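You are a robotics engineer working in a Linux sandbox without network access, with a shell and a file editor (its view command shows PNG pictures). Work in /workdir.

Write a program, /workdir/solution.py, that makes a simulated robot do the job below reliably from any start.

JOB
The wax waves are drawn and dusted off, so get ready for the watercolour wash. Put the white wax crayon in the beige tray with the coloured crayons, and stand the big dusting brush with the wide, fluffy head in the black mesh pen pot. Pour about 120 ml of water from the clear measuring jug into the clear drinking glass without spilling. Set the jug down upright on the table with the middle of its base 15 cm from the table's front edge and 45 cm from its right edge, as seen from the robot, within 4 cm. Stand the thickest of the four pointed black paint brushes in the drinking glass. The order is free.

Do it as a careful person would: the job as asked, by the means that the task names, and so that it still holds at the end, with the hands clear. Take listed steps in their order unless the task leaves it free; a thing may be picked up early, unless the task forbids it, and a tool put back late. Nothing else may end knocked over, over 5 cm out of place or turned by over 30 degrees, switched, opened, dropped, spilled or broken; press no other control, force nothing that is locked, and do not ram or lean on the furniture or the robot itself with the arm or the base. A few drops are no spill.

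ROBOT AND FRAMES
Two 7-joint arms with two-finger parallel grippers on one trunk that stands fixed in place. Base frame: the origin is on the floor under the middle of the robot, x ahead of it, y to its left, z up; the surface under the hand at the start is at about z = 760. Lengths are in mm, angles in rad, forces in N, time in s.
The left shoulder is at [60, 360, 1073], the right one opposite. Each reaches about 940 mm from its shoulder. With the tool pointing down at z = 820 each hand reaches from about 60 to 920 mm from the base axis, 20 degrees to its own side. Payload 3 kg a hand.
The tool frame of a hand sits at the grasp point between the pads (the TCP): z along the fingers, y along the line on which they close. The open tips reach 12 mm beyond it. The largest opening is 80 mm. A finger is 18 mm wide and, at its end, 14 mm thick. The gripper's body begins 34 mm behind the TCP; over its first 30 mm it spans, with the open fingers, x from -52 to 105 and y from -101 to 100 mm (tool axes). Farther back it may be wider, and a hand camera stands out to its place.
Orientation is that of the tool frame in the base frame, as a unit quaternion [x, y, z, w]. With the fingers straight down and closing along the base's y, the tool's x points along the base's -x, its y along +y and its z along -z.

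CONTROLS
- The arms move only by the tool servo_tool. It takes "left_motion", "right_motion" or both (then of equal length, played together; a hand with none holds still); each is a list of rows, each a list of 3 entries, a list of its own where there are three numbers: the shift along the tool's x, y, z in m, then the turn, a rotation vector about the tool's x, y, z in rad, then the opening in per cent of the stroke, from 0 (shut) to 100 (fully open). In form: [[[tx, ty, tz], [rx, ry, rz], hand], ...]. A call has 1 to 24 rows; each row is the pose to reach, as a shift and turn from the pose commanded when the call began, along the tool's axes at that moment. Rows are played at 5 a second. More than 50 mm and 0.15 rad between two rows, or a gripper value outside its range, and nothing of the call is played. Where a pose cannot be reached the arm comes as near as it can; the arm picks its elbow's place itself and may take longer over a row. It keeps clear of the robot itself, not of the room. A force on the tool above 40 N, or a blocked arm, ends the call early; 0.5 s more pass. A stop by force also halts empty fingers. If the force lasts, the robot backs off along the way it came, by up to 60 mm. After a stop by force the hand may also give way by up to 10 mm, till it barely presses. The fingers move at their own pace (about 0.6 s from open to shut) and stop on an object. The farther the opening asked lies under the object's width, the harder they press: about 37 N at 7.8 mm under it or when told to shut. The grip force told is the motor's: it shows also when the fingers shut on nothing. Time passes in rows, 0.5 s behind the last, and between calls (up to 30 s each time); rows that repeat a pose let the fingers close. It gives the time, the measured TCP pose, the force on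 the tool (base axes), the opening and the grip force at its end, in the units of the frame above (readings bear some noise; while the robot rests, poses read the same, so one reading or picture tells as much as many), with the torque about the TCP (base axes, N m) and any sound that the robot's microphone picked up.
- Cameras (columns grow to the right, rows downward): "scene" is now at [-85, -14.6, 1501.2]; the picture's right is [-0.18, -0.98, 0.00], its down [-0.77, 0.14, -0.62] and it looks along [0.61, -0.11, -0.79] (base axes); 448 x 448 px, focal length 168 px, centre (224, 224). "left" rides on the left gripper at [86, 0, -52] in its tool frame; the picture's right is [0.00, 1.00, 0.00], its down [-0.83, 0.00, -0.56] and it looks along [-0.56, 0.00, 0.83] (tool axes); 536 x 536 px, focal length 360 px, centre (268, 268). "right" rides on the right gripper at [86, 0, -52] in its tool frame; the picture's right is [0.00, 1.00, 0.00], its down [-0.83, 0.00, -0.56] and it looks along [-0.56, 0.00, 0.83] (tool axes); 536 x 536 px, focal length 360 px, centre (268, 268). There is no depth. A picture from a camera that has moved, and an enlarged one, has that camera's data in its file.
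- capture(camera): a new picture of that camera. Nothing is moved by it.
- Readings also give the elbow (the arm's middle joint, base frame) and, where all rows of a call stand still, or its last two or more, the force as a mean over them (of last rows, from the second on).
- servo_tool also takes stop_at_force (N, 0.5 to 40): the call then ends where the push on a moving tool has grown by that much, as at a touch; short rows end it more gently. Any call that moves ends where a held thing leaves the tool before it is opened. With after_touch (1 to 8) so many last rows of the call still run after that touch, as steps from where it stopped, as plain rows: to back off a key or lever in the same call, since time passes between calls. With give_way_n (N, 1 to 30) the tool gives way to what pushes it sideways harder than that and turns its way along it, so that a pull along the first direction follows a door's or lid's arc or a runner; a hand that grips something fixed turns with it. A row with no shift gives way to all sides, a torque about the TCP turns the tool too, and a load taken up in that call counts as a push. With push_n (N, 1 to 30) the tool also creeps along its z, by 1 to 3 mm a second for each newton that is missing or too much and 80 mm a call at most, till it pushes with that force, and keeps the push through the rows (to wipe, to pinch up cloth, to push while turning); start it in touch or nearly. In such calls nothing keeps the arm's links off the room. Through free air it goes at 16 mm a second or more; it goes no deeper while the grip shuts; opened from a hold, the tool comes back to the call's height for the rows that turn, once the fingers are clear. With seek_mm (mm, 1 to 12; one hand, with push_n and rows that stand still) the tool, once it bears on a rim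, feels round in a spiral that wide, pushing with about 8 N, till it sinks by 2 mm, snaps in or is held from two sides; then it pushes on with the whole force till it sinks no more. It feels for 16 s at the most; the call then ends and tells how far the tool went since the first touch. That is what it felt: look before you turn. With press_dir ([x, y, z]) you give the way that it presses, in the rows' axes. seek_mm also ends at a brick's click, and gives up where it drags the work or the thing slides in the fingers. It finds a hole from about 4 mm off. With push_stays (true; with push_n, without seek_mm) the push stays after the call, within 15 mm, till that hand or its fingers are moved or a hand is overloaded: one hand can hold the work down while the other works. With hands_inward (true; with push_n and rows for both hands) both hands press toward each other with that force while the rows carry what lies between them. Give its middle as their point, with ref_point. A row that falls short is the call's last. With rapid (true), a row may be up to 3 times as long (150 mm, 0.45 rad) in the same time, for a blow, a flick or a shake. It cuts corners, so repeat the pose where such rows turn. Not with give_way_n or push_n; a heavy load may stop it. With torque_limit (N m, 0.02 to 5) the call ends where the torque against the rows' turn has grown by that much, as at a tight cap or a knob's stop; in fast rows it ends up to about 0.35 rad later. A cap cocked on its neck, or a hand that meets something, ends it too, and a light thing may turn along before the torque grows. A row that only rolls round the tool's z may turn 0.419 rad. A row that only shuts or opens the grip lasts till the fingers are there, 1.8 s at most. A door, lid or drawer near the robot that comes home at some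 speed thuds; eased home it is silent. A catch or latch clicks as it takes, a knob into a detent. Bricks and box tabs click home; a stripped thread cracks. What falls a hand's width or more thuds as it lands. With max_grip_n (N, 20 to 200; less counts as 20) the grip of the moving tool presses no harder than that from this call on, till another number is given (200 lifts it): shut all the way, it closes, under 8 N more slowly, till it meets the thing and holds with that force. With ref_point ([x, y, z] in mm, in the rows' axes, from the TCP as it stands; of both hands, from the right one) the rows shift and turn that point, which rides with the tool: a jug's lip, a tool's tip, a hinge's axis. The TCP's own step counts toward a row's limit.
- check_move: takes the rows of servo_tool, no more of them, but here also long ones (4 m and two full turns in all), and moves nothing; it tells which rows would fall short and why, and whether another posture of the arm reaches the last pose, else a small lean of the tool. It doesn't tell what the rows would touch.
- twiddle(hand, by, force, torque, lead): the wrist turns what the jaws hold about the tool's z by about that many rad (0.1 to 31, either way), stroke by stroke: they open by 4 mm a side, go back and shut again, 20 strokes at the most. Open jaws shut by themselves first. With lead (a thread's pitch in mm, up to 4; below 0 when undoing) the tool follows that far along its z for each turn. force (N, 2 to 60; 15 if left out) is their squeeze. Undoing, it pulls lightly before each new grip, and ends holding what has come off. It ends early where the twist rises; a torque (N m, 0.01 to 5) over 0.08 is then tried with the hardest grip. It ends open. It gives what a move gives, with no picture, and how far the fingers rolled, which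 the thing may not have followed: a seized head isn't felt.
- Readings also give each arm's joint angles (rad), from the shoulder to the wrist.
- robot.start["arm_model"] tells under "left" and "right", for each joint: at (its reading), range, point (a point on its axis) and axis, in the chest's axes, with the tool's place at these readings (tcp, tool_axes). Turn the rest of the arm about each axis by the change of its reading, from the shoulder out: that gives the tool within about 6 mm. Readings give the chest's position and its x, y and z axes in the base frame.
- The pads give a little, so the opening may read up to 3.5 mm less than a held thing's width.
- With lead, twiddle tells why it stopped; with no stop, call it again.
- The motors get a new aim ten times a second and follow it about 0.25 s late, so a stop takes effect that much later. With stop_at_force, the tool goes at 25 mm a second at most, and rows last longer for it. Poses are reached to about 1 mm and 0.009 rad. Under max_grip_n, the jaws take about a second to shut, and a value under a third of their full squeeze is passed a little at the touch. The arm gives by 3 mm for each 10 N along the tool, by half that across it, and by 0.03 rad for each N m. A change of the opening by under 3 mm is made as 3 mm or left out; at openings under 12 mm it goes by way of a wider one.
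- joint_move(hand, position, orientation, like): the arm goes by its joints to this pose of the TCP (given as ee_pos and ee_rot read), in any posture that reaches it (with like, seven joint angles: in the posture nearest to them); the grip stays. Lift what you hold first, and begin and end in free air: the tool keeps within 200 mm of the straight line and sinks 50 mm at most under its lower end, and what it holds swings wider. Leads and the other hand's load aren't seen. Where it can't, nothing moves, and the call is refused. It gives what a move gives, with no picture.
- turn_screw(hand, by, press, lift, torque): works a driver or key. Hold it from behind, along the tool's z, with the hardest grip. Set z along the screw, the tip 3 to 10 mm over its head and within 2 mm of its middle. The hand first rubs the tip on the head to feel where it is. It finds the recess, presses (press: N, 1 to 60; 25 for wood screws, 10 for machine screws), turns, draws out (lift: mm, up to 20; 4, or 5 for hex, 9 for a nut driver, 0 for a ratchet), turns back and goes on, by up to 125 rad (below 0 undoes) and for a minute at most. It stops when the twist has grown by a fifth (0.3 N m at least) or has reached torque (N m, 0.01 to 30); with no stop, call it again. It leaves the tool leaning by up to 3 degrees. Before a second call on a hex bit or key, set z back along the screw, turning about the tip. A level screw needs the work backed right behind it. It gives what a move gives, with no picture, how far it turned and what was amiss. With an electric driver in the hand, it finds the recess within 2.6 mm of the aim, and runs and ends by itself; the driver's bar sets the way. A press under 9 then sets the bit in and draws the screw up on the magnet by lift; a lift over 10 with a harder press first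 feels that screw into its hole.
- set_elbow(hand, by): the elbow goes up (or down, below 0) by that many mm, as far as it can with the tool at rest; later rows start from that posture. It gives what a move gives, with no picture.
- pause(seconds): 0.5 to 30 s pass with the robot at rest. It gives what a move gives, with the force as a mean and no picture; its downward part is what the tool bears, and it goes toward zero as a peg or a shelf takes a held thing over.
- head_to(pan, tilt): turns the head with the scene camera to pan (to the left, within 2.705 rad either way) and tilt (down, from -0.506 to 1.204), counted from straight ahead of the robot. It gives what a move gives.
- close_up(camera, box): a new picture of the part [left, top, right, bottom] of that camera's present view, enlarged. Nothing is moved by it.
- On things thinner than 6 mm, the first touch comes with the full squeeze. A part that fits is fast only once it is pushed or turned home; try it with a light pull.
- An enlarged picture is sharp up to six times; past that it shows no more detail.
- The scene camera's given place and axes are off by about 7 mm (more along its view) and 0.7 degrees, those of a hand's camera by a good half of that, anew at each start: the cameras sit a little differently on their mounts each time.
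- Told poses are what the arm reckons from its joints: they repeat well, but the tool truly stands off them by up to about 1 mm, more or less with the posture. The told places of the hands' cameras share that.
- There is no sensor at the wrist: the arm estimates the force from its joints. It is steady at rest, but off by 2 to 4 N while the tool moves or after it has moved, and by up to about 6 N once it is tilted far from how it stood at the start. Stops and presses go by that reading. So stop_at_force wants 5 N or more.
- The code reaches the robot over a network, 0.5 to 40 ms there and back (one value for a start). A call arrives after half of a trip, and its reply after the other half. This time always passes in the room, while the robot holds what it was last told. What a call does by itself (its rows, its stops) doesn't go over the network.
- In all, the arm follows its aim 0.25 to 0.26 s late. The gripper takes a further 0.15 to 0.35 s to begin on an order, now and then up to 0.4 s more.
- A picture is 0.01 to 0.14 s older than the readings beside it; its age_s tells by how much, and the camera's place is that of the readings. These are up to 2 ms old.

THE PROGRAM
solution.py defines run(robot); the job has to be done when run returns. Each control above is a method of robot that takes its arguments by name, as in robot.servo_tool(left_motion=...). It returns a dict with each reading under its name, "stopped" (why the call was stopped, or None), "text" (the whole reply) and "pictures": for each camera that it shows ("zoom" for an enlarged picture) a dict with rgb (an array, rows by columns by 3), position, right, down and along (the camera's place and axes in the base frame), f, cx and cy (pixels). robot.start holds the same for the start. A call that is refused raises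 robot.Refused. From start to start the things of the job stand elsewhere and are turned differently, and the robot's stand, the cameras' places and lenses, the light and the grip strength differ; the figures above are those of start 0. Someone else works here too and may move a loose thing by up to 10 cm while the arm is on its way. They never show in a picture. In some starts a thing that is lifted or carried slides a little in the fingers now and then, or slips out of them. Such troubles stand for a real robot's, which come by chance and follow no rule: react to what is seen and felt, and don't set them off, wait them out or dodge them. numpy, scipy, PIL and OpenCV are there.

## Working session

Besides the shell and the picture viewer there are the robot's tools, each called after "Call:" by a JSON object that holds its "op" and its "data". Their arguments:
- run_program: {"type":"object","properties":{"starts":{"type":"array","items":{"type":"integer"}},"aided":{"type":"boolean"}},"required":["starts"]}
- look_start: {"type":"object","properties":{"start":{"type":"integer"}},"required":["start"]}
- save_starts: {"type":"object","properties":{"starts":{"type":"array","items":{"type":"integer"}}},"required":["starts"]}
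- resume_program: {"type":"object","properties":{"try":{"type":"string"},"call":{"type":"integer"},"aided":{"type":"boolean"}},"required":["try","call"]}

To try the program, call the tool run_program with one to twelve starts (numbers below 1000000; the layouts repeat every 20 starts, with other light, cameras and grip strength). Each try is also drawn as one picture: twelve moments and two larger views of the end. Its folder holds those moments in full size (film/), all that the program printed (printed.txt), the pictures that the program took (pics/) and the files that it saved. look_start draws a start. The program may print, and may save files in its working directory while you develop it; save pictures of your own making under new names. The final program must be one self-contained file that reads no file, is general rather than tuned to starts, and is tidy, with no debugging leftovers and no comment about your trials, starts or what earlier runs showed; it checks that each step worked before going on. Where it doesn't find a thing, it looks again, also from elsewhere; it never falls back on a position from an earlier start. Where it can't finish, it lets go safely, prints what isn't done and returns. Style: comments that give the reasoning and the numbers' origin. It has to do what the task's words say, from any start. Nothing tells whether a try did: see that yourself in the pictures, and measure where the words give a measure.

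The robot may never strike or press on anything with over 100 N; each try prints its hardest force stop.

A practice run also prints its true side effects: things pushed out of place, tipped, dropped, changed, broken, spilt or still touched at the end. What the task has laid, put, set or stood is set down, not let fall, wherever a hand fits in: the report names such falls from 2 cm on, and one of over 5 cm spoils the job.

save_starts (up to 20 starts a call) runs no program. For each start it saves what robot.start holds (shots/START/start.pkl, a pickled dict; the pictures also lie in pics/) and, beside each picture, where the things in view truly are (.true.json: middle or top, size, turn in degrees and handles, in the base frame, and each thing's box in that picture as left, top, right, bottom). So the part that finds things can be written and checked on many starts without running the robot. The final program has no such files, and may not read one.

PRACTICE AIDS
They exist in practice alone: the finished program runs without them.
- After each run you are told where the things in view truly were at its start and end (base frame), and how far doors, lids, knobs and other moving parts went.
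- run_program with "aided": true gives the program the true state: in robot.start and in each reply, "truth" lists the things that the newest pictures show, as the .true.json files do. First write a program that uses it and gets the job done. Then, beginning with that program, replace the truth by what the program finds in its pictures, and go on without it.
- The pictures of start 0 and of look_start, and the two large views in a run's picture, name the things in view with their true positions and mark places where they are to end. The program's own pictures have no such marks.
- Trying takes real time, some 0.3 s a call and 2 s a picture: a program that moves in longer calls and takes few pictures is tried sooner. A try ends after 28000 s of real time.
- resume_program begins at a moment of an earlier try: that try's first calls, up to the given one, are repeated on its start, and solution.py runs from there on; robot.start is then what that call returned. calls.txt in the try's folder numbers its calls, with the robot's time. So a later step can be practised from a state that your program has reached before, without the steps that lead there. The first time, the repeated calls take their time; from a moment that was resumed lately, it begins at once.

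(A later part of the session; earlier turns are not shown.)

```bash
cd /workdir; ls; wc -l src/*
```

```text
__pycache__
dev
pics
runs
shots
solution.py
src
start0
  151 src/a_geometry.py
  282 src/b_vision.py
  116 src/c_things.py
   97 src/d_table.py
   30 src/e_water.py
  179 src/f_arm.py
  208 src/g_bench.py
  567 src/h_jobs.py
 1630 total
```

```bash
cd /workdir; cat src/a_geometry.py src/b_vision.py
```

```text
"""Get a craft table ready for a watercolour wash with a two-armed robot.

The white crayon goes into its tray, the dusting brush into the pen pot, 120 ml of
water from the jug into the glass, the jug to its place, the thick brush into the glass.

Every thing is found by fitting a small model of its outline and colours to the
pictures. It is looked at again just before the hand gets there, and once more
afterwards. While one hand holds something, the camera of the other watches it.

Units are mm, rad and N. A pose is a 4 x 4 matrix, in the base frame unless said
otherwise. The sizes of the things were measured in enlarged pictures.
"""
import copy
import functools
import itertools
from dataclasses import dataclass, field, replace

import cv2
import numpy as np
from scipy.optimize import least_squares
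from scipy.spatial import cKDTree
from scipy.spatial.transform import Rotation

TABLE = 760.0  # height of the table top
DEG = np.pi / 180
X, Y, Z = np.eye(3)


# ------------------------------------------------------------------ geometry

def unit(v):
    return v / np.maximum(np.linalg.norm(v, axis=-1, keepdims=True), 1e-9)


def heading(angle):
    """The level unit vector(s) at this azimuth."""
    return np.stack([np.cos(angle), np.sin(angle), np.zeros_like(angle, float)], -1)


def azimuth(v):
    return float(np.arctan2(v[1], v[0]))


def nearest_turn(angle, to=0.0):
    """The same direction as angle, within half a turn of another one."""
    return to + (angle - to + np.pi) % (2 * np.pi) - np.pi


def frame(at=(0, 0, 0), axes=None):
    pose = np.eye(4)
    pose[:3, 3] = at
    if axes is not None:
        pose[:3, :3] = axes
    return pose


def turn(rotation_vector):
    return frame(axes=cv2.Rodrigues(np.asarray(rotation_vector, float))[0])


def rotation_of(pose):
    return Rotation.from_matrix(pose[:3, :3]).as_rotvec()


def inverse(pose):
    return frame(-pose[:3, :3].T @ pose[:3, 3], pose[:3, :3].T)


def place(pose):
    return pose[..., :3, 3]


def raised(pose, height):
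    return frame(Z * height) @ pose


def carried(pose, points):
    """Points of a thing's own frame, for one pose or a stack of poses."""
    return points @ np.swapaxes(pose[..., :3, :3], -1, -2) + pose[..., None, :3, 3]


def apart(a, b):
    """Distance and angle between two poses."""
    return np.linalg.norm(place(a) - place(b)), np.linalg.norm(rotation_of(inverse(a) @ b))


def ramp(value, low, high):
    return np.clip((value - low) / (high - low), 0, 1)


def balls_along(a, b, radius, spacing=None):
    """A rod from a to b as rows of x, y, z and radius."""
    a, b = np.asarray(a, float), np.asarray(b, float)
    count = int(np.ceil(np.linalg.norm(b - a) / (spacing or radius))) + 1
    return np.column_stack([np.linspace(a, b, count), np.full(count, float(radius))])


def balls_at(pose, balls):
    centres = carried(pose, balls[:, :3])
    return np.concatenate([centres, np.broadcast_to(balls[:, 3:], (*centres.shape[:-1], 1))], -1)


def gap(balls, obstacles):
    """The least free distance between a set of balls, or each of a stack of sets, and the obstacles."""
    distance, index = cKDTree(obstacles[:, :3]).query(balls[..., :3], k=3)
    return ((distance - obstacles[index, 3]).min(-1) - balls[..., 3]).min(-1)


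def lowest(balls):
    """The height of their underside over the table."""
    return (balls[..., 2] - balls[..., 3]).min(-1) - TABLE


# ------------------------------------------------------------------ the hand's shape

SIDE = {"left": 1, "right": -1}
CAMERA = frame([86, 0, -52]) @ turn(-34.16 * DEG * Y) @ turn(90 * DEG * Z)  # in the tool frame
DOWN = turn(np.pi * X)  # the fingers straight down, the tool's x along x
WRIST = 207  # from the TCP back to the level of the wrist's joints


def finger_balls(opening):
    """The fingers are 18 x 14 mm at the tip and twice as thick at the root."""
    return np.array([[x, side * (opening / 2 + out), z, r]
                     for side in (-1, 1) for x in (-3, 3)
                     for z, out, r in ((4, 6, 7.5), (-4, 6.5, 7.5), (-16, 14, 10), (-27, 19, 12))])


# The gripper's flat body, the wrist, and the camera on its stalk.
PALM_BALLS = np.vstack([*(balls_along([0, -81, z], [0, 81, z], 23) for z in (-54, -72, -90)),
                        balls_along([0, 0, -140], [0, 0, -WRIST - 30], 52, 30),
                        balls_along([30, 0, -100], [80, 0, -80], 20), [[97, 0, -66, 27]]])


def hand_balls(opening):
    return np.vstack([finger_balls(opening), PALM_BALLS])


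def swing_and_yaw(pose):
    """Split a tool pose's turn into a yaw with the fingers straight down, and a swing from there."""
    axis = np.cross(-Z, pose[:3, 2])
    swing = unit(axis) * np.arctan2(np.linalg.norm(axis), -pose[2, 2])
    return swing, azimuth((turn(-swing) @ pose)[:3, 0])


def looking_at(target, distance, bearing, elevation):
    """The tool pose that puts the hand's camera at this bearing and elevation from a point."""
    outward = heading(bearing) * np.cos(elevation) + Z * np.sin(elevation)
    right = heading(bearing - np.pi / 2)
    return frame(target + outward * distance,
                 np.column_stack([right, np.cross(right, outward), -outward])) @ inverse(CAMERA)


# ------------------------------------------------------------------ pictures

# The grey levels over which each colourless feature sets in. The table top stays under
# about 110, steel is mostly over 120 and paper over 160.
GREYS = {"white": (70, 125), "black": (160, 90), "bare": (135, 110), "grey": (-1, 0)}


def blurred(image, sigma):
    return cv2.GaussianBlur(image, (0, 0), sigma)


class View:
    """A picture, the camera that took it, and the maps that models are scored on."""

    def __init__(self, picture, mount, robot_balls):
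        self.rgb = np.asarray(picture["rgb"], np.float32)
        self.told = frame(picture["position"],
                          np.column_stack([picture[k] for k in ("right", "down", "along")]))
        self.mount = mount  # how the camera sits off its told place; shared by its views
        self.f = picture["f"]
        self.centre = np.array([picture["cx"], picture["cy"]]) - 0.5
        self.robot_balls = robot_balls
        self.clear_to = self.robot_depths()

    def robot_depths(self):
        """For each pixel, the depth at which the robot is in the way."""
        depths = np.full(self.rgb.shape[:2], 3000, np.float32)
        for pixel, depth, radius in sorted(zip(*self.project(self.robot_balls[:, :3]), self.robot_balls[:, 3]),
                                           key=lambda ball: -ball[1]):
            if depth > 1.5 * radius:
                cv2.circle(depths, tuple(map(int, pixel)), int(1.2 * self.f * radius / depth), depth, -1)
        return depths

    def camera(self):
        return self.told @ frame(self.mount[:3]) @ turn(self.mount[3:])

    def project(self, points):
        camera = self.camera()
        local = (points - place(camera)) @ camera[:3, :3]
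        return self.centre + self.f * local[..., :2] / np.maximum(local[..., 2:], 1e-3), local[..., 2]

    def sees(self, pixels, depths):
        return ((depths > 0) & (sample(self.clear_to, pixels) > depths)).astype(np.float32)

    def on_table(self, pixels):
        camera = self.camera()
        rays = np.column_stack([(pixels - self.centre) / self.f, np.ones(len(pixels))]) @ camera[:3, :3].T
        return place(camera) + rays * (TABLE - camera[2, 3]) / rays[:, 2:]

    def scale(self, point):
        """Pixels to the mm at this point."""
        return self.f / np.linalg.norm(point - place(self.told))

    def map(self, kind, sigma=0.0):
        """A feature map, smoothed by about sigma pixels."""
        return self.smoothed(kind, max(0, int(round(2 * np.log2(max(sigma, 0.5) / 0.5)))))

    @functools.lru_cache(maxsize=72)
    def smoothed(self, kind, level):
        return blurred(self.map(kind), 0.5 * 2 ** (level / 2)) if level else self.feature(kind).astype(np.float32)

    def feature(self, kind):
        if kind == "edge":
            return edge_field(self.map("tone"))
        if kind.startswith("not "):
            return 1 - self.map(kind[4:])
        if kind == "busy":
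            return np.minimum(1, np.linalg.norm(self.map("edge"), axis=-1))
        if kind == "tone":  # the root evens out grain and contrast between dark and light parts
            return 16 * np.sqrt(self.rgb.mean(-1))
        r, g, b = cv2.split(blurred(self.rgb, 0.6))
        grey = (r + g + b) / 3
        if kind in GREYS:
            return ramp(grey, *GREYS[kind]) * ramp(np.ptp([r, g, b], axis=0) / (grey + 15), 0.38, 0.26)
        excess = {"warm": r - b, "green": g - np.maximum(r, b), "blue": b - np.maximum(r, g)}[kind]
        return ramp(excess / (grey + 15), 0.2, 0.5)  # a camera's colour cast stays under 0.2


def edge_field(tone):
    """Edge direction as (cos 2a, sin 2a), with a length that saturates at 1.

    Saturation lets the faint outline of glass count as much as black on white, and
    the doubled angle makes both flanks of a thin line add up.
    """
    smooth = blurred(tone, 0.7)
    gx, gy = (cv2.Scharr(smooth, cv2.CV_32F, dx, 1 - dx) / 32 for dx in (1, 0))
    energy = gx * gx + gy * gy
    floor = 1.0 + 12 * np.percentile(energy[::3, ::3], 35)  # well above the grain
    return np.dstack([gx * gx - gy * gy, 2 * gx * gy]) / (0.5 * energy + 0.5 * blurred(energy, 2) + floor)[..., None]


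def sample(image, pixels):
    """The image at a 2-D array of pixel positions; 0 outside."""
    return cv2.remap(image, np.clip(pixels, -9, 9999).astype(np.float32), None, cv2.INTER_LINEAR)


def table_grid(low, high, step, height=0.0):
    xs, ys = (np.arange(a, b, step) for a, b in zip(low, high))
    return np.dstack([*np.meshgrid(xs, ys, indexing="ij"), np.full((len(xs), len(ys)), TABLE + height)])


# ------------------------------------------------------------------ models and their fit

@dataclass
class Part:
    """Points of a thing that show one feature: an edge, or a colour."""
    kind: str
    points: np.ndarray
    tangents: np.ndarray = None  # of an edge
    spin: int = None             # of a round body: its axis, about which the points turn to the camera
    weight: float = 1.0
    cover: float = 1.0           # the share of the points that show it in a perfect match


def ring(radius, height, weight=1.0, count=48):
    angles = np.arange(count) * 2 * np.pi / count
    radii = radius(angles) if callable(radius) else np.full(count, radius)
    points = heading(angles) * radii[:, None] + Z * height
    return Part("edge", points, unit(np.roll(points, 1, 0) - np.roll(points, -1, 0)), weight=weight)


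def lines(ends, spacing=5.0, weight=1.0):
    runs = [balls_along(a, b, spacing)[:, :3] for a, b in ends]
    return Part("edge", np.vstack(runs), np.vstack([np.tile(unit(r[-1] - r[0]), (len(r), 1)) for r in runs]),
                weight=weight)


def flanks(profile, start, end, axis=X, weight=0.5):
    """The two outlines of a round body; the profile lists places on the axis with their radii."""
    along = np.linspace(start, end, 12)
    radii = np.interp(along, *np.transpose(profile))
    return [Part("edge", np.outer(along, axis) + np.outer(radii, side * Y), np.tile(axis, (12, 1)),
                 int(axis.argmax()), weight) for side in (1, -1)]


def patch(kind, xs, ys=(0,), height=0.0, weight=1.0, cover=1.0):
    return Part(kind, np.array([[x, y, height] for x in xs for y in ys], float), weight=weight, cover=cover)


def response(view, kind, points, tangents, sigma):
    """How well the view shows the feature at each point, and whether it sees the point."""
    pixels, depths = view.project(points)
    seen = view.sees(pixels, depths)
    if not seen.any():
        return seen, seen
    value = sample(view.map(kind, sigma), pixels)
    if kind == "edge":
        u, v = np.moveaxis(unit(view.project(points + tangents)[0] - pixels), -1, 0)
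        value = value[..., 0] * (v * v - u * u) - value[..., 1] * 2 * u * v
    return value * seen, seen


def mean_of_seen(part, total, count):
    """What is out of sight scores between a match and a miss."""
    doubt = 0.3 * np.maximum(1 - count, 0)
    return (total + doubt * part.cover * (0.2 if part.kind == "edge" else 0.4)) / (count + doubt)


def joint_score(parts, means):
    """A geometric mean, so that one strong part cannot stand in for a missing one."""
    logs = [part.weight * np.log(np.clip(mean / part.cover, 0, 1) + (0.08 if part.kind == "edge" else 0.03))
            for part, mean in zip(parts, means)]
    return np.exp(sum(logs) / sum(part.weight for part in parts))


def facing(poses, axis, view):
    """The poses, spun about their x (0) or z (2) till y lies across the view; and how far it is side-on."""
    spun, along = poses.copy(), poses[:, :3, axis]
    aside = np.cross(unit(place(view.told) - place(poses)), along)
    spun[:, :3, 1] = unit(aside)
    spun[:, :3, 2 - axis] = np.cross(along, unit(aside))
    return spun, ramp(np.linalg.norm(aside, axis=-1), 0.2, 0.3)


def part_score(part, views, poses, blur):
    total = count = 0
    for view in views:
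        spun, side_on = (poses, 1.0) if part.spin is None else facing(poses, part.spin, view)
        points = carried(spun, part.points)
        tangents = None if part.tangents is None else part.tangents @ np.swapaxes(spun[:, :3, :3], 1, 2)
        value, seen = response(view, part.kind, points, tangents, blur * view.scale(points[0, 0]))
        total, count = total + value.mean(1) * side_on, count + seen.mean(1) * side_on
    return mean_of_seen(part, total, count)


def score(parts, views, poses, blur=0.6):
    return np.concatenate([joint_score(parts, [part_score(part, views, batch, blur) for part in parts])
                           for batch in np.array_split(poses, 1 + len(poses) // 500)])


def in_sight(parts, view, pose):
    """The parts of which the view sees at least half, without those that tell what lies beside the thing."""
    return [part for part in parts if not part.kind.startswith("not ")
            and view.sees(*view.project(carried(pose, part.points)[None])).mean() >= 0.5]


def fit(parts, views, pose, shifts, turns, pivot=None, blurs=(2.0, 1.2, 0.6)):
    """The best pose near a guess, and its score, by the cross-entropy method.

    shifts and turns tell how far the guess may be off along and about the pivot's axes.
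    """
    pivot = frame(place(pose)) if pivot is None else pivot
    spread = np.array([*shifts, *turns], float)
    free = np.flatnonzero(spread)
    count = 12 * len(free) ** 2

    def poses_for(steps):
        full = np.zeros((len(steps), 6))
        full[:, free] = steps * spread[free]
        moves = np.tile(np.eye(4), (len(steps), 1, 1))
        moves[:, :3, :3], moves[:, :3, 3] = Rotation.from_rotvec(full[:, 3:]).as_matrix(), full[:, :3]
        return pivot @ moves @ inverse(pivot) @ pose

    rng = np.random.default_rng(0)
    mean, covariance = np.zeros(len(free)), np.eye(len(free))
    for blur in np.repeat(blurs, max(3, len(free) - 1)):
        steps = rng.multivariate_normal(mean, covariance, count)
        merit = np.log(score(parts, views, poses_for(steps), blur)) - 0.01 * (steps ** 2).sum(1)
        best = steps[np.argsort(-merit)[:count // 6]]
        covariance = 0.2 * covariance + 0.8 * (best - mean).T @ (best - mean) / len(best)
        mean = best.mean(0)
    found = poses_for(mean[None])
    return found[0], float(score(parts, views, found)[0])


def sweep(thing, views, low, high, others, count):
    """Likely poses of a thing that rests on the table, from trying every place and turn."""
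    step, pad = 3.0, 42  # the pad, in cells, is half the length of the longest thing
    low, high = np.asarray(low, float), np.asarray(high, float)
    layers = {}

    def layer(part, height, tangent=None):
        """The mean of the views on a level plane."""
        key = part.kind, 4 * round(height / 4), tangent
        if key not in layers:
            grid = table_grid(low - pad * step, high + pad * step, step, key[1])
            middle = grid[len(grid) // 2].mean(0)
            pairs = [response(view, part.kind, grid, None if tangent is None else heading(tangent),
                              (1 if tangent is None else 2) * view.scale(middle)) for view in views]
            layers[key] = mean_of_seen(part, *np.sum(pairs, 0, np.float32))
        return layers[key]

    def shifted(image, point):
        i, j = np.round(point[:2] / step).astype(int) + pad
        return image[i:i + image.shape[0] - 2 * pad, j:j + image.shape[1] - 2 * pad]

    def part_map(part, pose):
        points = carried(pose, part.points) - Z * TABLE
        if part.kind != "edge":
            return sum(shifted(layer(part, p[2]), p) for p in points) / len(points)
        tangents = part.tangents @ pose[:3, :3].T
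        angles = 2 * np.arctan2(tangents[:, 1], tangents[:, 0]).astype(np.float32)
        return sum(np.cos(a) * shifted(layer(part, p[2], 0.0), p) + np.sin(a) * shifted(layer(part, p[2], 45 * DEG), p)
                   for p, a in zip(points, angles)) / len(points)

    parts = [part for part in thing.parts if part.spin != 2]  # upright flanks lie in no level plane
    yaws = np.arange(thing.yaw_steps) * 2 * np.pi / thing.yaw_steps
    best = which = 0
    for index, yaw in enumerate(yaws):
        scores = joint_score(parts, [part_map(part, thing.resting(0, 0, yaw)) for part in parts])
        best, which = np.maximum(best, scores), np.where(scores > best, index, which)
    poses = []
    while len(poses) < count and best.max() > 0:
        i, j = np.unravel_index(best.argmax(), best.shape)
        cv2.circle(best, (int(j), int(i)), 4, 0, -1)
        pose = thing.resting(low[0] + i * step, low[1] + j * step, yaws[which[i, j]])
        if not any(thing.coincides(pose, other) for other in others):
            poses.append(pose)
    return poses


def settle(thing, views, pose):
    """Refine the place and turn of a thing that rests on the table."""
    return fit(thing.parts, views, pose, (3, 3, 0), (0, 0, 0 if thing.yaw_steps == 1 else np.pi / thing.yaw_steps))


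def search(thing, views, low, high, others):
    """The best match for a thing in a part of the table that no other thing explains, and its score."""
    matches = [settle(thing, views, pose) for pose in sweep(thing, views, low, high, others, 8)]
    return max(matches, key=lambda match: match[1], default=(None, 0.0))
```

```bash
cd /workdir; cat src/c_things.py src/d_table.py src/e_water.py
```

```text
# ------------------------------------------------------------------ the things

@dataclass(eq=False)
class Thing:
    """A vessel has its origin under its base; a stick at its middle, with x toward its head."""
    name: str
    parts: list
    balls: np.ndarray        # its bulk, to keep clear of
    yaw_steps: int           # turns to try in a search; 1 for a round thing
    least_score: float       # a match under this is something else
    rest: np.ndarray = field(default_factory=frame)  # how it lies on the table
    profile: tuple = ()      # places along its axis, with the radius there (inside, of a cup)
    pose: np.ndarray = None  # where it was last seen

    def resting(self, x, y, yaw):
        return frame([x, y, TABLE]) @ turn(yaw * Z) @ self.rest

    def height(self):
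        """Of its top over the table, as it stands now."""
        return (balls_at(self.pose, self.balls) @ [0, 0, 1, 1]).max() - TABLE

    def shift(self, pose_a, pose_b):
        """How far any part of it moves from one pose to the other."""
        return np.linalg.norm(carried(pose_a, self.balls[:, :3]) - carried(pose_b, self.balls[:, :3]), axis=1).max()

    def radius(self, along):
        return np.interp(along, *np.transpose(self.profile))

    def coincides(self, pose, other):
        """Whether most of this thing, at that pose, would lie in the other's place."""
        taken = cv2.convexHull(balls_at(other.pose, other.balls)[:, :2].astype(np.float32))
        points = balls_at(pose, self.balls)[::1 + len(self.balls) // 24, :2]
        return np.mean([cv2.pointPolygonTest(taken, tuple(map(float, p)), True) > -8 for p in points]) > 0.5


def wall_balls(base_radius, rim_radius, height):
    return np.array([[*(heading(a) * (np.interp(z, [0, height], [base_radius, rim_radius]) - 4) + Z * z), 5]
                     for z in np.linspace(5, height - 4, int(height / 12)) for a in np.arange(0, 360, 12) * DEG])


def stick(name, profile, parts, yaw_steps, least_score, rest):
    along = np.arange(profile[0][0], profile[-1][0], 5.0)
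    balls = np.column_stack([np.outer(along, X), np.interp(along, *np.transpose(profile))])
    return Thing(name, [replace(part, spin=0) for part in parts], balls, yaw_steps, least_score, rest, profile)


def across(profile, places, weight=1.0):
    """Short edges across the top of a stick, where its colour changes."""
    radii = np.interp(places, *np.transpose(profile))
    return lines([([s, -0.6 * r, 0.8 * r], [s, 0.6 * r, 0.8 * r]) for s, r in zip(places, radii)], 2.0, weight)


def make_glass():
    parts = [ring(38.7, 91.5, 1.5), ring(33, 12), *flanks([(0, 35.5), (92, 39.5)], 15, 85, Z, 0.3)]
    return Thing("glass", parts, wall_balls(36, 40, 92), 1, 0.45, profile=((12, 33), (92, 37)))


def make_pot():
    parts = [ring(40.5, 97, 1.5), ring(37.5, 97), *flanks([(0, 39.5), (98, 39.5)], 15, 85, Z, 0.3),
             Part("black", ring(39, 97).points, weight=0.5), patch("black", (-20, 0, 20), (-20, 0, 20), 4, 0.5)]
    return Thing("pen pot", parts, wall_balls(40, 41, 98), 1, 0.6, profile=((4, 38), (98, 37.5)))


JUG_LIP = np.array([-72.0, 0, 145])  # the jug's x points to its handle


def make_jug():
    def rim(angles):
        return np.interp(np.abs(angles - np.pi), np.array([0, 6, 20, 32]) * DEG, [71, 69.5, 61.5, 59])

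    handle = lines([([63, y, 136], [92, y, 136]) for y in (-11, 11)] + [([100, -8, 122], [100, 8, 122])])
    parts = [ring(rim, 144.5, 3, 72), handle, *flanks([(0, 51), (145, 59.5)], 15, 125, Z, 0.4)]
    balls = np.vstack([wall_balls(51, 60, 145), balls_along([65, 0, 132], [92, 0, 130], 13),
                       balls_along([93, 0, 125], [93, 0, 38], 13), [[-65, 0, 139, 8]]])
    return Thing("jug", parts, balls, 60, 0.45)


def make_tray():
    corners = [[74 * a, 51.5 * b, 18] for a, b in ((1, 1), (1, -1), (-1, -1), (-1, 1))]
    body = (-14, -7, 0, 7, 14)  # the coloured crayons lie side by side in the half toward -x
    parts = [*(lines([ends], 8.0, 0.7) for ends in zip(corners, corners[1:] + corners[:1])),
             patch("green", (-18,), body, 8, 0.2), patch("blue", (-29.5,), body, 8, 0.2),
             patch("warm", (-41, -52.5, -64), body, 8), patch("not black", (10, 35, 60), (-30, 0, 30), 2, 0.5)]
    balls = np.array([[x, y, 9, 9] for x in np.linspace(-66, 66, 14) for y in np.linspace(-43.5, 43.5, 10)])
    return Thing("tray", parts, balls, 72, 0.68)


def make_crayon():
    """White on white paper: it is known by the two black bands on its wrapper."""
    profile = ((-44, 4.2), (33, 4.2), (44, 1.5))
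    parts = [*(patch("black", band, (-2.5, 0, 2.5), 3, cover=0.4) for band in ((-35, -32, -27), (14, 17, 22))),
             *(patch("white", stretch, (-2, 2), 3) for stretch in ((-42, -39), (-19, -12), (2, 9), (30, 36))),
             *(patch("not busy", range(-40, 41, 10), (side,), -3, 2) for side in (-16, 16)),
             patch("grey", range(-40, 41, 5), (0,), 3, 2),
             *flanks(profile, -42, 34), across(profile, [-36, -29, 12.5, 19.5])]
    return stick("white crayon", profile, parts, 48, 0.85, frame(Z * 7))


def make_duster():
    profile = ((-100, 3.2), (-50, 7.3), (-20, 9.6), (0, 10), (24, 8.4), (60, 7), (90, 17), (102, 6))
    parts = [patch("warm", (67, 74), (-4, 4), 4), patch("warm", (82, 90), (-10, 0, 10)),
             patch("white", (36, 42, 48, 54), (-2, 2), 5), patch("black", range(-90, 20, 10), weight=1.5),
             *flanks(profile, -95, 20), *flanks(profile, 26, 85), across(profile, [24, 60], 0.3)]
    return stick("dusting brush", profile, parts, 90, 0.76, frame(Z * 10) @ turn(-3 * DEG * Y))


def make_paint_brush():
    """Only the thickest of the pointed brushes fills this outline: 12 mm wide, with a 34 mm head."""
    profile = ((-116, 2), (-50, 4.8), (-10, 5.9), (35, 5.5), (78, 4.3), (92, 5.9), (114, 0.5))
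    parts = [patch("warm", (83, 93, 104)), patch("warm", (89, 96), (-3.5, 3.5)),
             patch("white", (47, 55, 63, 71), (0,), 4), patch("black", range(-90, 30, 10), weight=1.5),
             patch("not warm", (80, 90, 100), (-11, 11)),
             *flanks(profile, -105, 28), *flanks(profile, 36, 98), across(profile, [35, 78], 0.3)]
    return stick("thick paint brush", profile, parts, 120, 0.78, frame(Z * 6))


# ------------------------------------------------------------------ the table and the cameras' mounts

def find_corner(views):
    """The table's front right corner as a pose: x along the right edge, y along the front one."""
    def side(direction, inward, length):
        run = np.outer(np.arange(30, length, 15.0), direction)
        return [lines([(run[0], run[-1])], 10.0),
                Part("bare", np.vstack([run + inward * d for d in (10, 40, 100)])),
                Part("not bare", np.vstack([run - inward * d for d in (10, 20)]))]

    def best_of(parts, places):
        poses = np.array([frame([x, y, TABLE]) for x, y in places])
        return poses[score(parts, views, poses, 4.0).argmax()]

    front, right = side(Y, X, 800), side(X, Y, 400)
    x = place(best_of(front, [(x, -500) for x in range(120, 520, 3)]))[0]
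    guess = best_of(right, [(x, y) for y in range(-1100, -400, 3)])
    return fit(front + right, views, guess, (4, 4, 0), (0, 0, 0.5 * DEG), blurs=(4, 2, 1.5))


def table_matches(views, corner):
    """Pairs of pixels at which two views show the same blotch of the table top."""
    step, half, reach = 2.0, 14, 12  # mm a cell; half a patch and the search range, in cells
    grid = table_grid(place(corner)[:2] - 10, [place(corner)[0] + 480, 500], step)
    inside = (grid[..., :2] > place(corner)[:2] + 15).all(-1)
    flats = []
    for view in views:
        pixels, depths = view.project(grid)
        tone = sample(view.map("tone", view.scale(grid.mean((0, 1)))), pixels)
        smooth = np.abs(blurred(tone, 0.8) - blurred(tone, 2.5)) < 5  # sharp detail is a thing, off the plane
        usable = inside & smooth & (view.sees(pixels, depths) * sample(view.map("bare", 2), pixels) > 0.6)
        usable = cv2.erode(usable.astype(np.float32), np.ones((5, 5)))
        local_mean = blurred(tone * usable, 6) / (blurred(usable, 6) + 1e-3)
        flats.append((blurred((tone - local_mean) * usable, 1), cv2.blur(usable, (2 * half, 2 * half)) > 0.95))
    matches = []
    for (a, (image_a, ok_a)), (b, (image_b, ok_b)) in itertools.combinations(zip(views, flats), 2):
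        pairs, wide = [], half + reach
        for i, j in itertools.product(*(range(wide, n - wide, half) for n in inside.shape)):
            if not (ok_a[i, j] and ok_b[i, j]):
                continue
            alike = cv2.matchTemplate(image_b[i - wide:i + wide + 1, j - wide:j + wide + 1],
                                      image_a[i - half:i + half + 1, j - half:j + half + 1], cv2.TM_CCOEFF_NORMED)
            u, v = np.unravel_index(alike.argmax(), alike.shape)
            if alike[u, v] > 0.7 and 0 < u < 2 * reach and 0 < v < 2 * reach:
                peak = [k + (c[0] - c[2]) / (2 * (c[0] - 2 * c[1] + c[2]) - 1e-9) - reach
                        for k, c in ((u, alike[u - 1:u + 2, v]), (v, alike[u, v - 1:v + 2]))]
                pairs.append((grid[i, j], grid[i, j] + step * np.array([*peak, 0])))
        if pairs:
            here, there = map(np.array, zip(*pairs))
            matches.append((a, a.project(here)[0], b, b.project(there)[0]))
    return matches


# The edges of an open finger that its camera sees, and a point in each finger, in the tool frame.
FINGER_EDGES = np.array([[[9, 52.5, 8.4], [9, 39, 8.4]], [[9, 52.6, 8], [9, 52.6, -6]], [[9, 47.7, 8], [9, 47.7, -6]],
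                         [[9, 46.9, -6.3], [-9, 47.3, -5.8]], [[-9, 47.3, -5.8], [-9, 39.3, -5.6]],
                         [[-9, 39.3, -5.6], [-9, 39.3, 0.5]], [[-9, 46.9, -6.5], [-9, 52.4, -16.4]]])
FINGER_POINTS = np.outer([47, -47], Y)


def sight_fingers(views):
    """One of a hand's views, put into its tool frame, and the pixels at which FINGER_POINTS show."""
    views = [copy.copy(view) for view in views]
    for view in views:
        view.told, view.clear_to = CAMERA, np.full_like(view.clear_to, 3000)
    parts = [lines(FINGER_EDGES * [1, side, 1], 1.0) for side in (1, -1)]
    poses = np.array([frame(CAMERA[:3, :3] @ shift)
                      for shift in itertools.product(range(-11, 12), range(-11, 12), np.arange(-18, 19, 1.5))])
    guess = poses[score(parts, views, poses).argmax()]
    pose, _ = fit(parts, views, guess, (0.7, 0.7, 1), (0, 0, 0.4 * DEG), CAMERA, (0.5, 0.3, 0.15))
    return views[0], views[0].project(carried(pose, FINGER_POINTS))[0]


def calibrate(mounts, views, corner):
    """Correct the hand cameras' mounts till the fingers show where they are and all views agree on the table."""
    spread = np.tile([4, 4, 5] + [0.4 * DEG] * 3, len(mounts))  # as the robot's description gives it
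    by_hand = [[view for view in views if view.mount is mount] for mount in mounts]
    fingers = [sight_fingers(own) for own in by_hand if own]

    def misfit(values, matches):
        for mount, value in zip(mounts, np.split(values * spread, len(mounts))):
            mount[:] = value
        gaps = np.vstack([(view.project(FINGER_POINTS)[0] - pixels) / 1.5 for view, pixels in fingers]
                         + [(a.on_table(here) - b.on_table(there))[:, :2] for a, here, b, there in matches])
        on_table = gaps[2 * len(fingers):]
        on_table /= (1 + (on_table ** 2).sum(1, keepdims=True)) ** 0.35  # false matches count for little
        return np.concatenate([gaps.ravel(), values])

    values = np.zeros(len(spread))
    for with_table in (False, True, True):  # each round brings more matches within reach of the next
        matches = table_matches(views, corner) if with_table else []
        values = least_squares(misfit, values, args=(matches,), max_nfev=25).x
        misfit(values, matches)
        for view in views:
            view.clear_to = view.robot_depths()


# ------------------------------------------------------------------ the water in the glass

def volume_at(glass, level):
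    """Millilitres in the glass, a cone's frustum, when the water stands this high over the table."""
    floor = glass.profile[0][0]
    a, b = glass.radius(floor), glass.radius(level)
    return np.pi * (level - floor) * (a * a + a * b + b * b) / 3000


def water_level(glass, before, now):
    """The level at which the glass's far wall stops looking different from an earlier picture.

    Both views are from the same place, a little above the rim. None if nothing differs.
    """
    levels = np.arange(2, 85, 0.5)
    away = azimuth(place(glass.pose) - place(now.told))
    axis = place(glass.pose) + levels[:, None, None] * Z
    wall = axis + heading(away + np.arange(-56, 57, 2) * DEG) * glass.radius(levels)[:, None, None]
    beside = axis + np.outer([-60, -55, -50, 50, 55, 60], heading(away + np.pi / 2))
    (old, new), (old_beside, new_beside) = (
        [sample(view.map("tone", 0.5 * view.scale(axis[0])), view.project(points)[0]) for view in (before, now)]
        for points in (wall, beside))
    exposure = np.median(new_beside / np.maximum(old_beside, 1))
    limit = 2.5 + 3 * np.median(np.abs(new_beside / exposure - old_beside))  # above the grain
    changed = ramp(np.abs(new / exposure - old), 0.7 * limit, 1.5 * limit)
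    band = np.cumsum(changed.mean(1) - 0.5)
    band -= np.minimum.accumulate(band)  # peaks at the top of the longest band of changed rows
    return levels[band.argmax()] if band.max() > 1.5 else None
```

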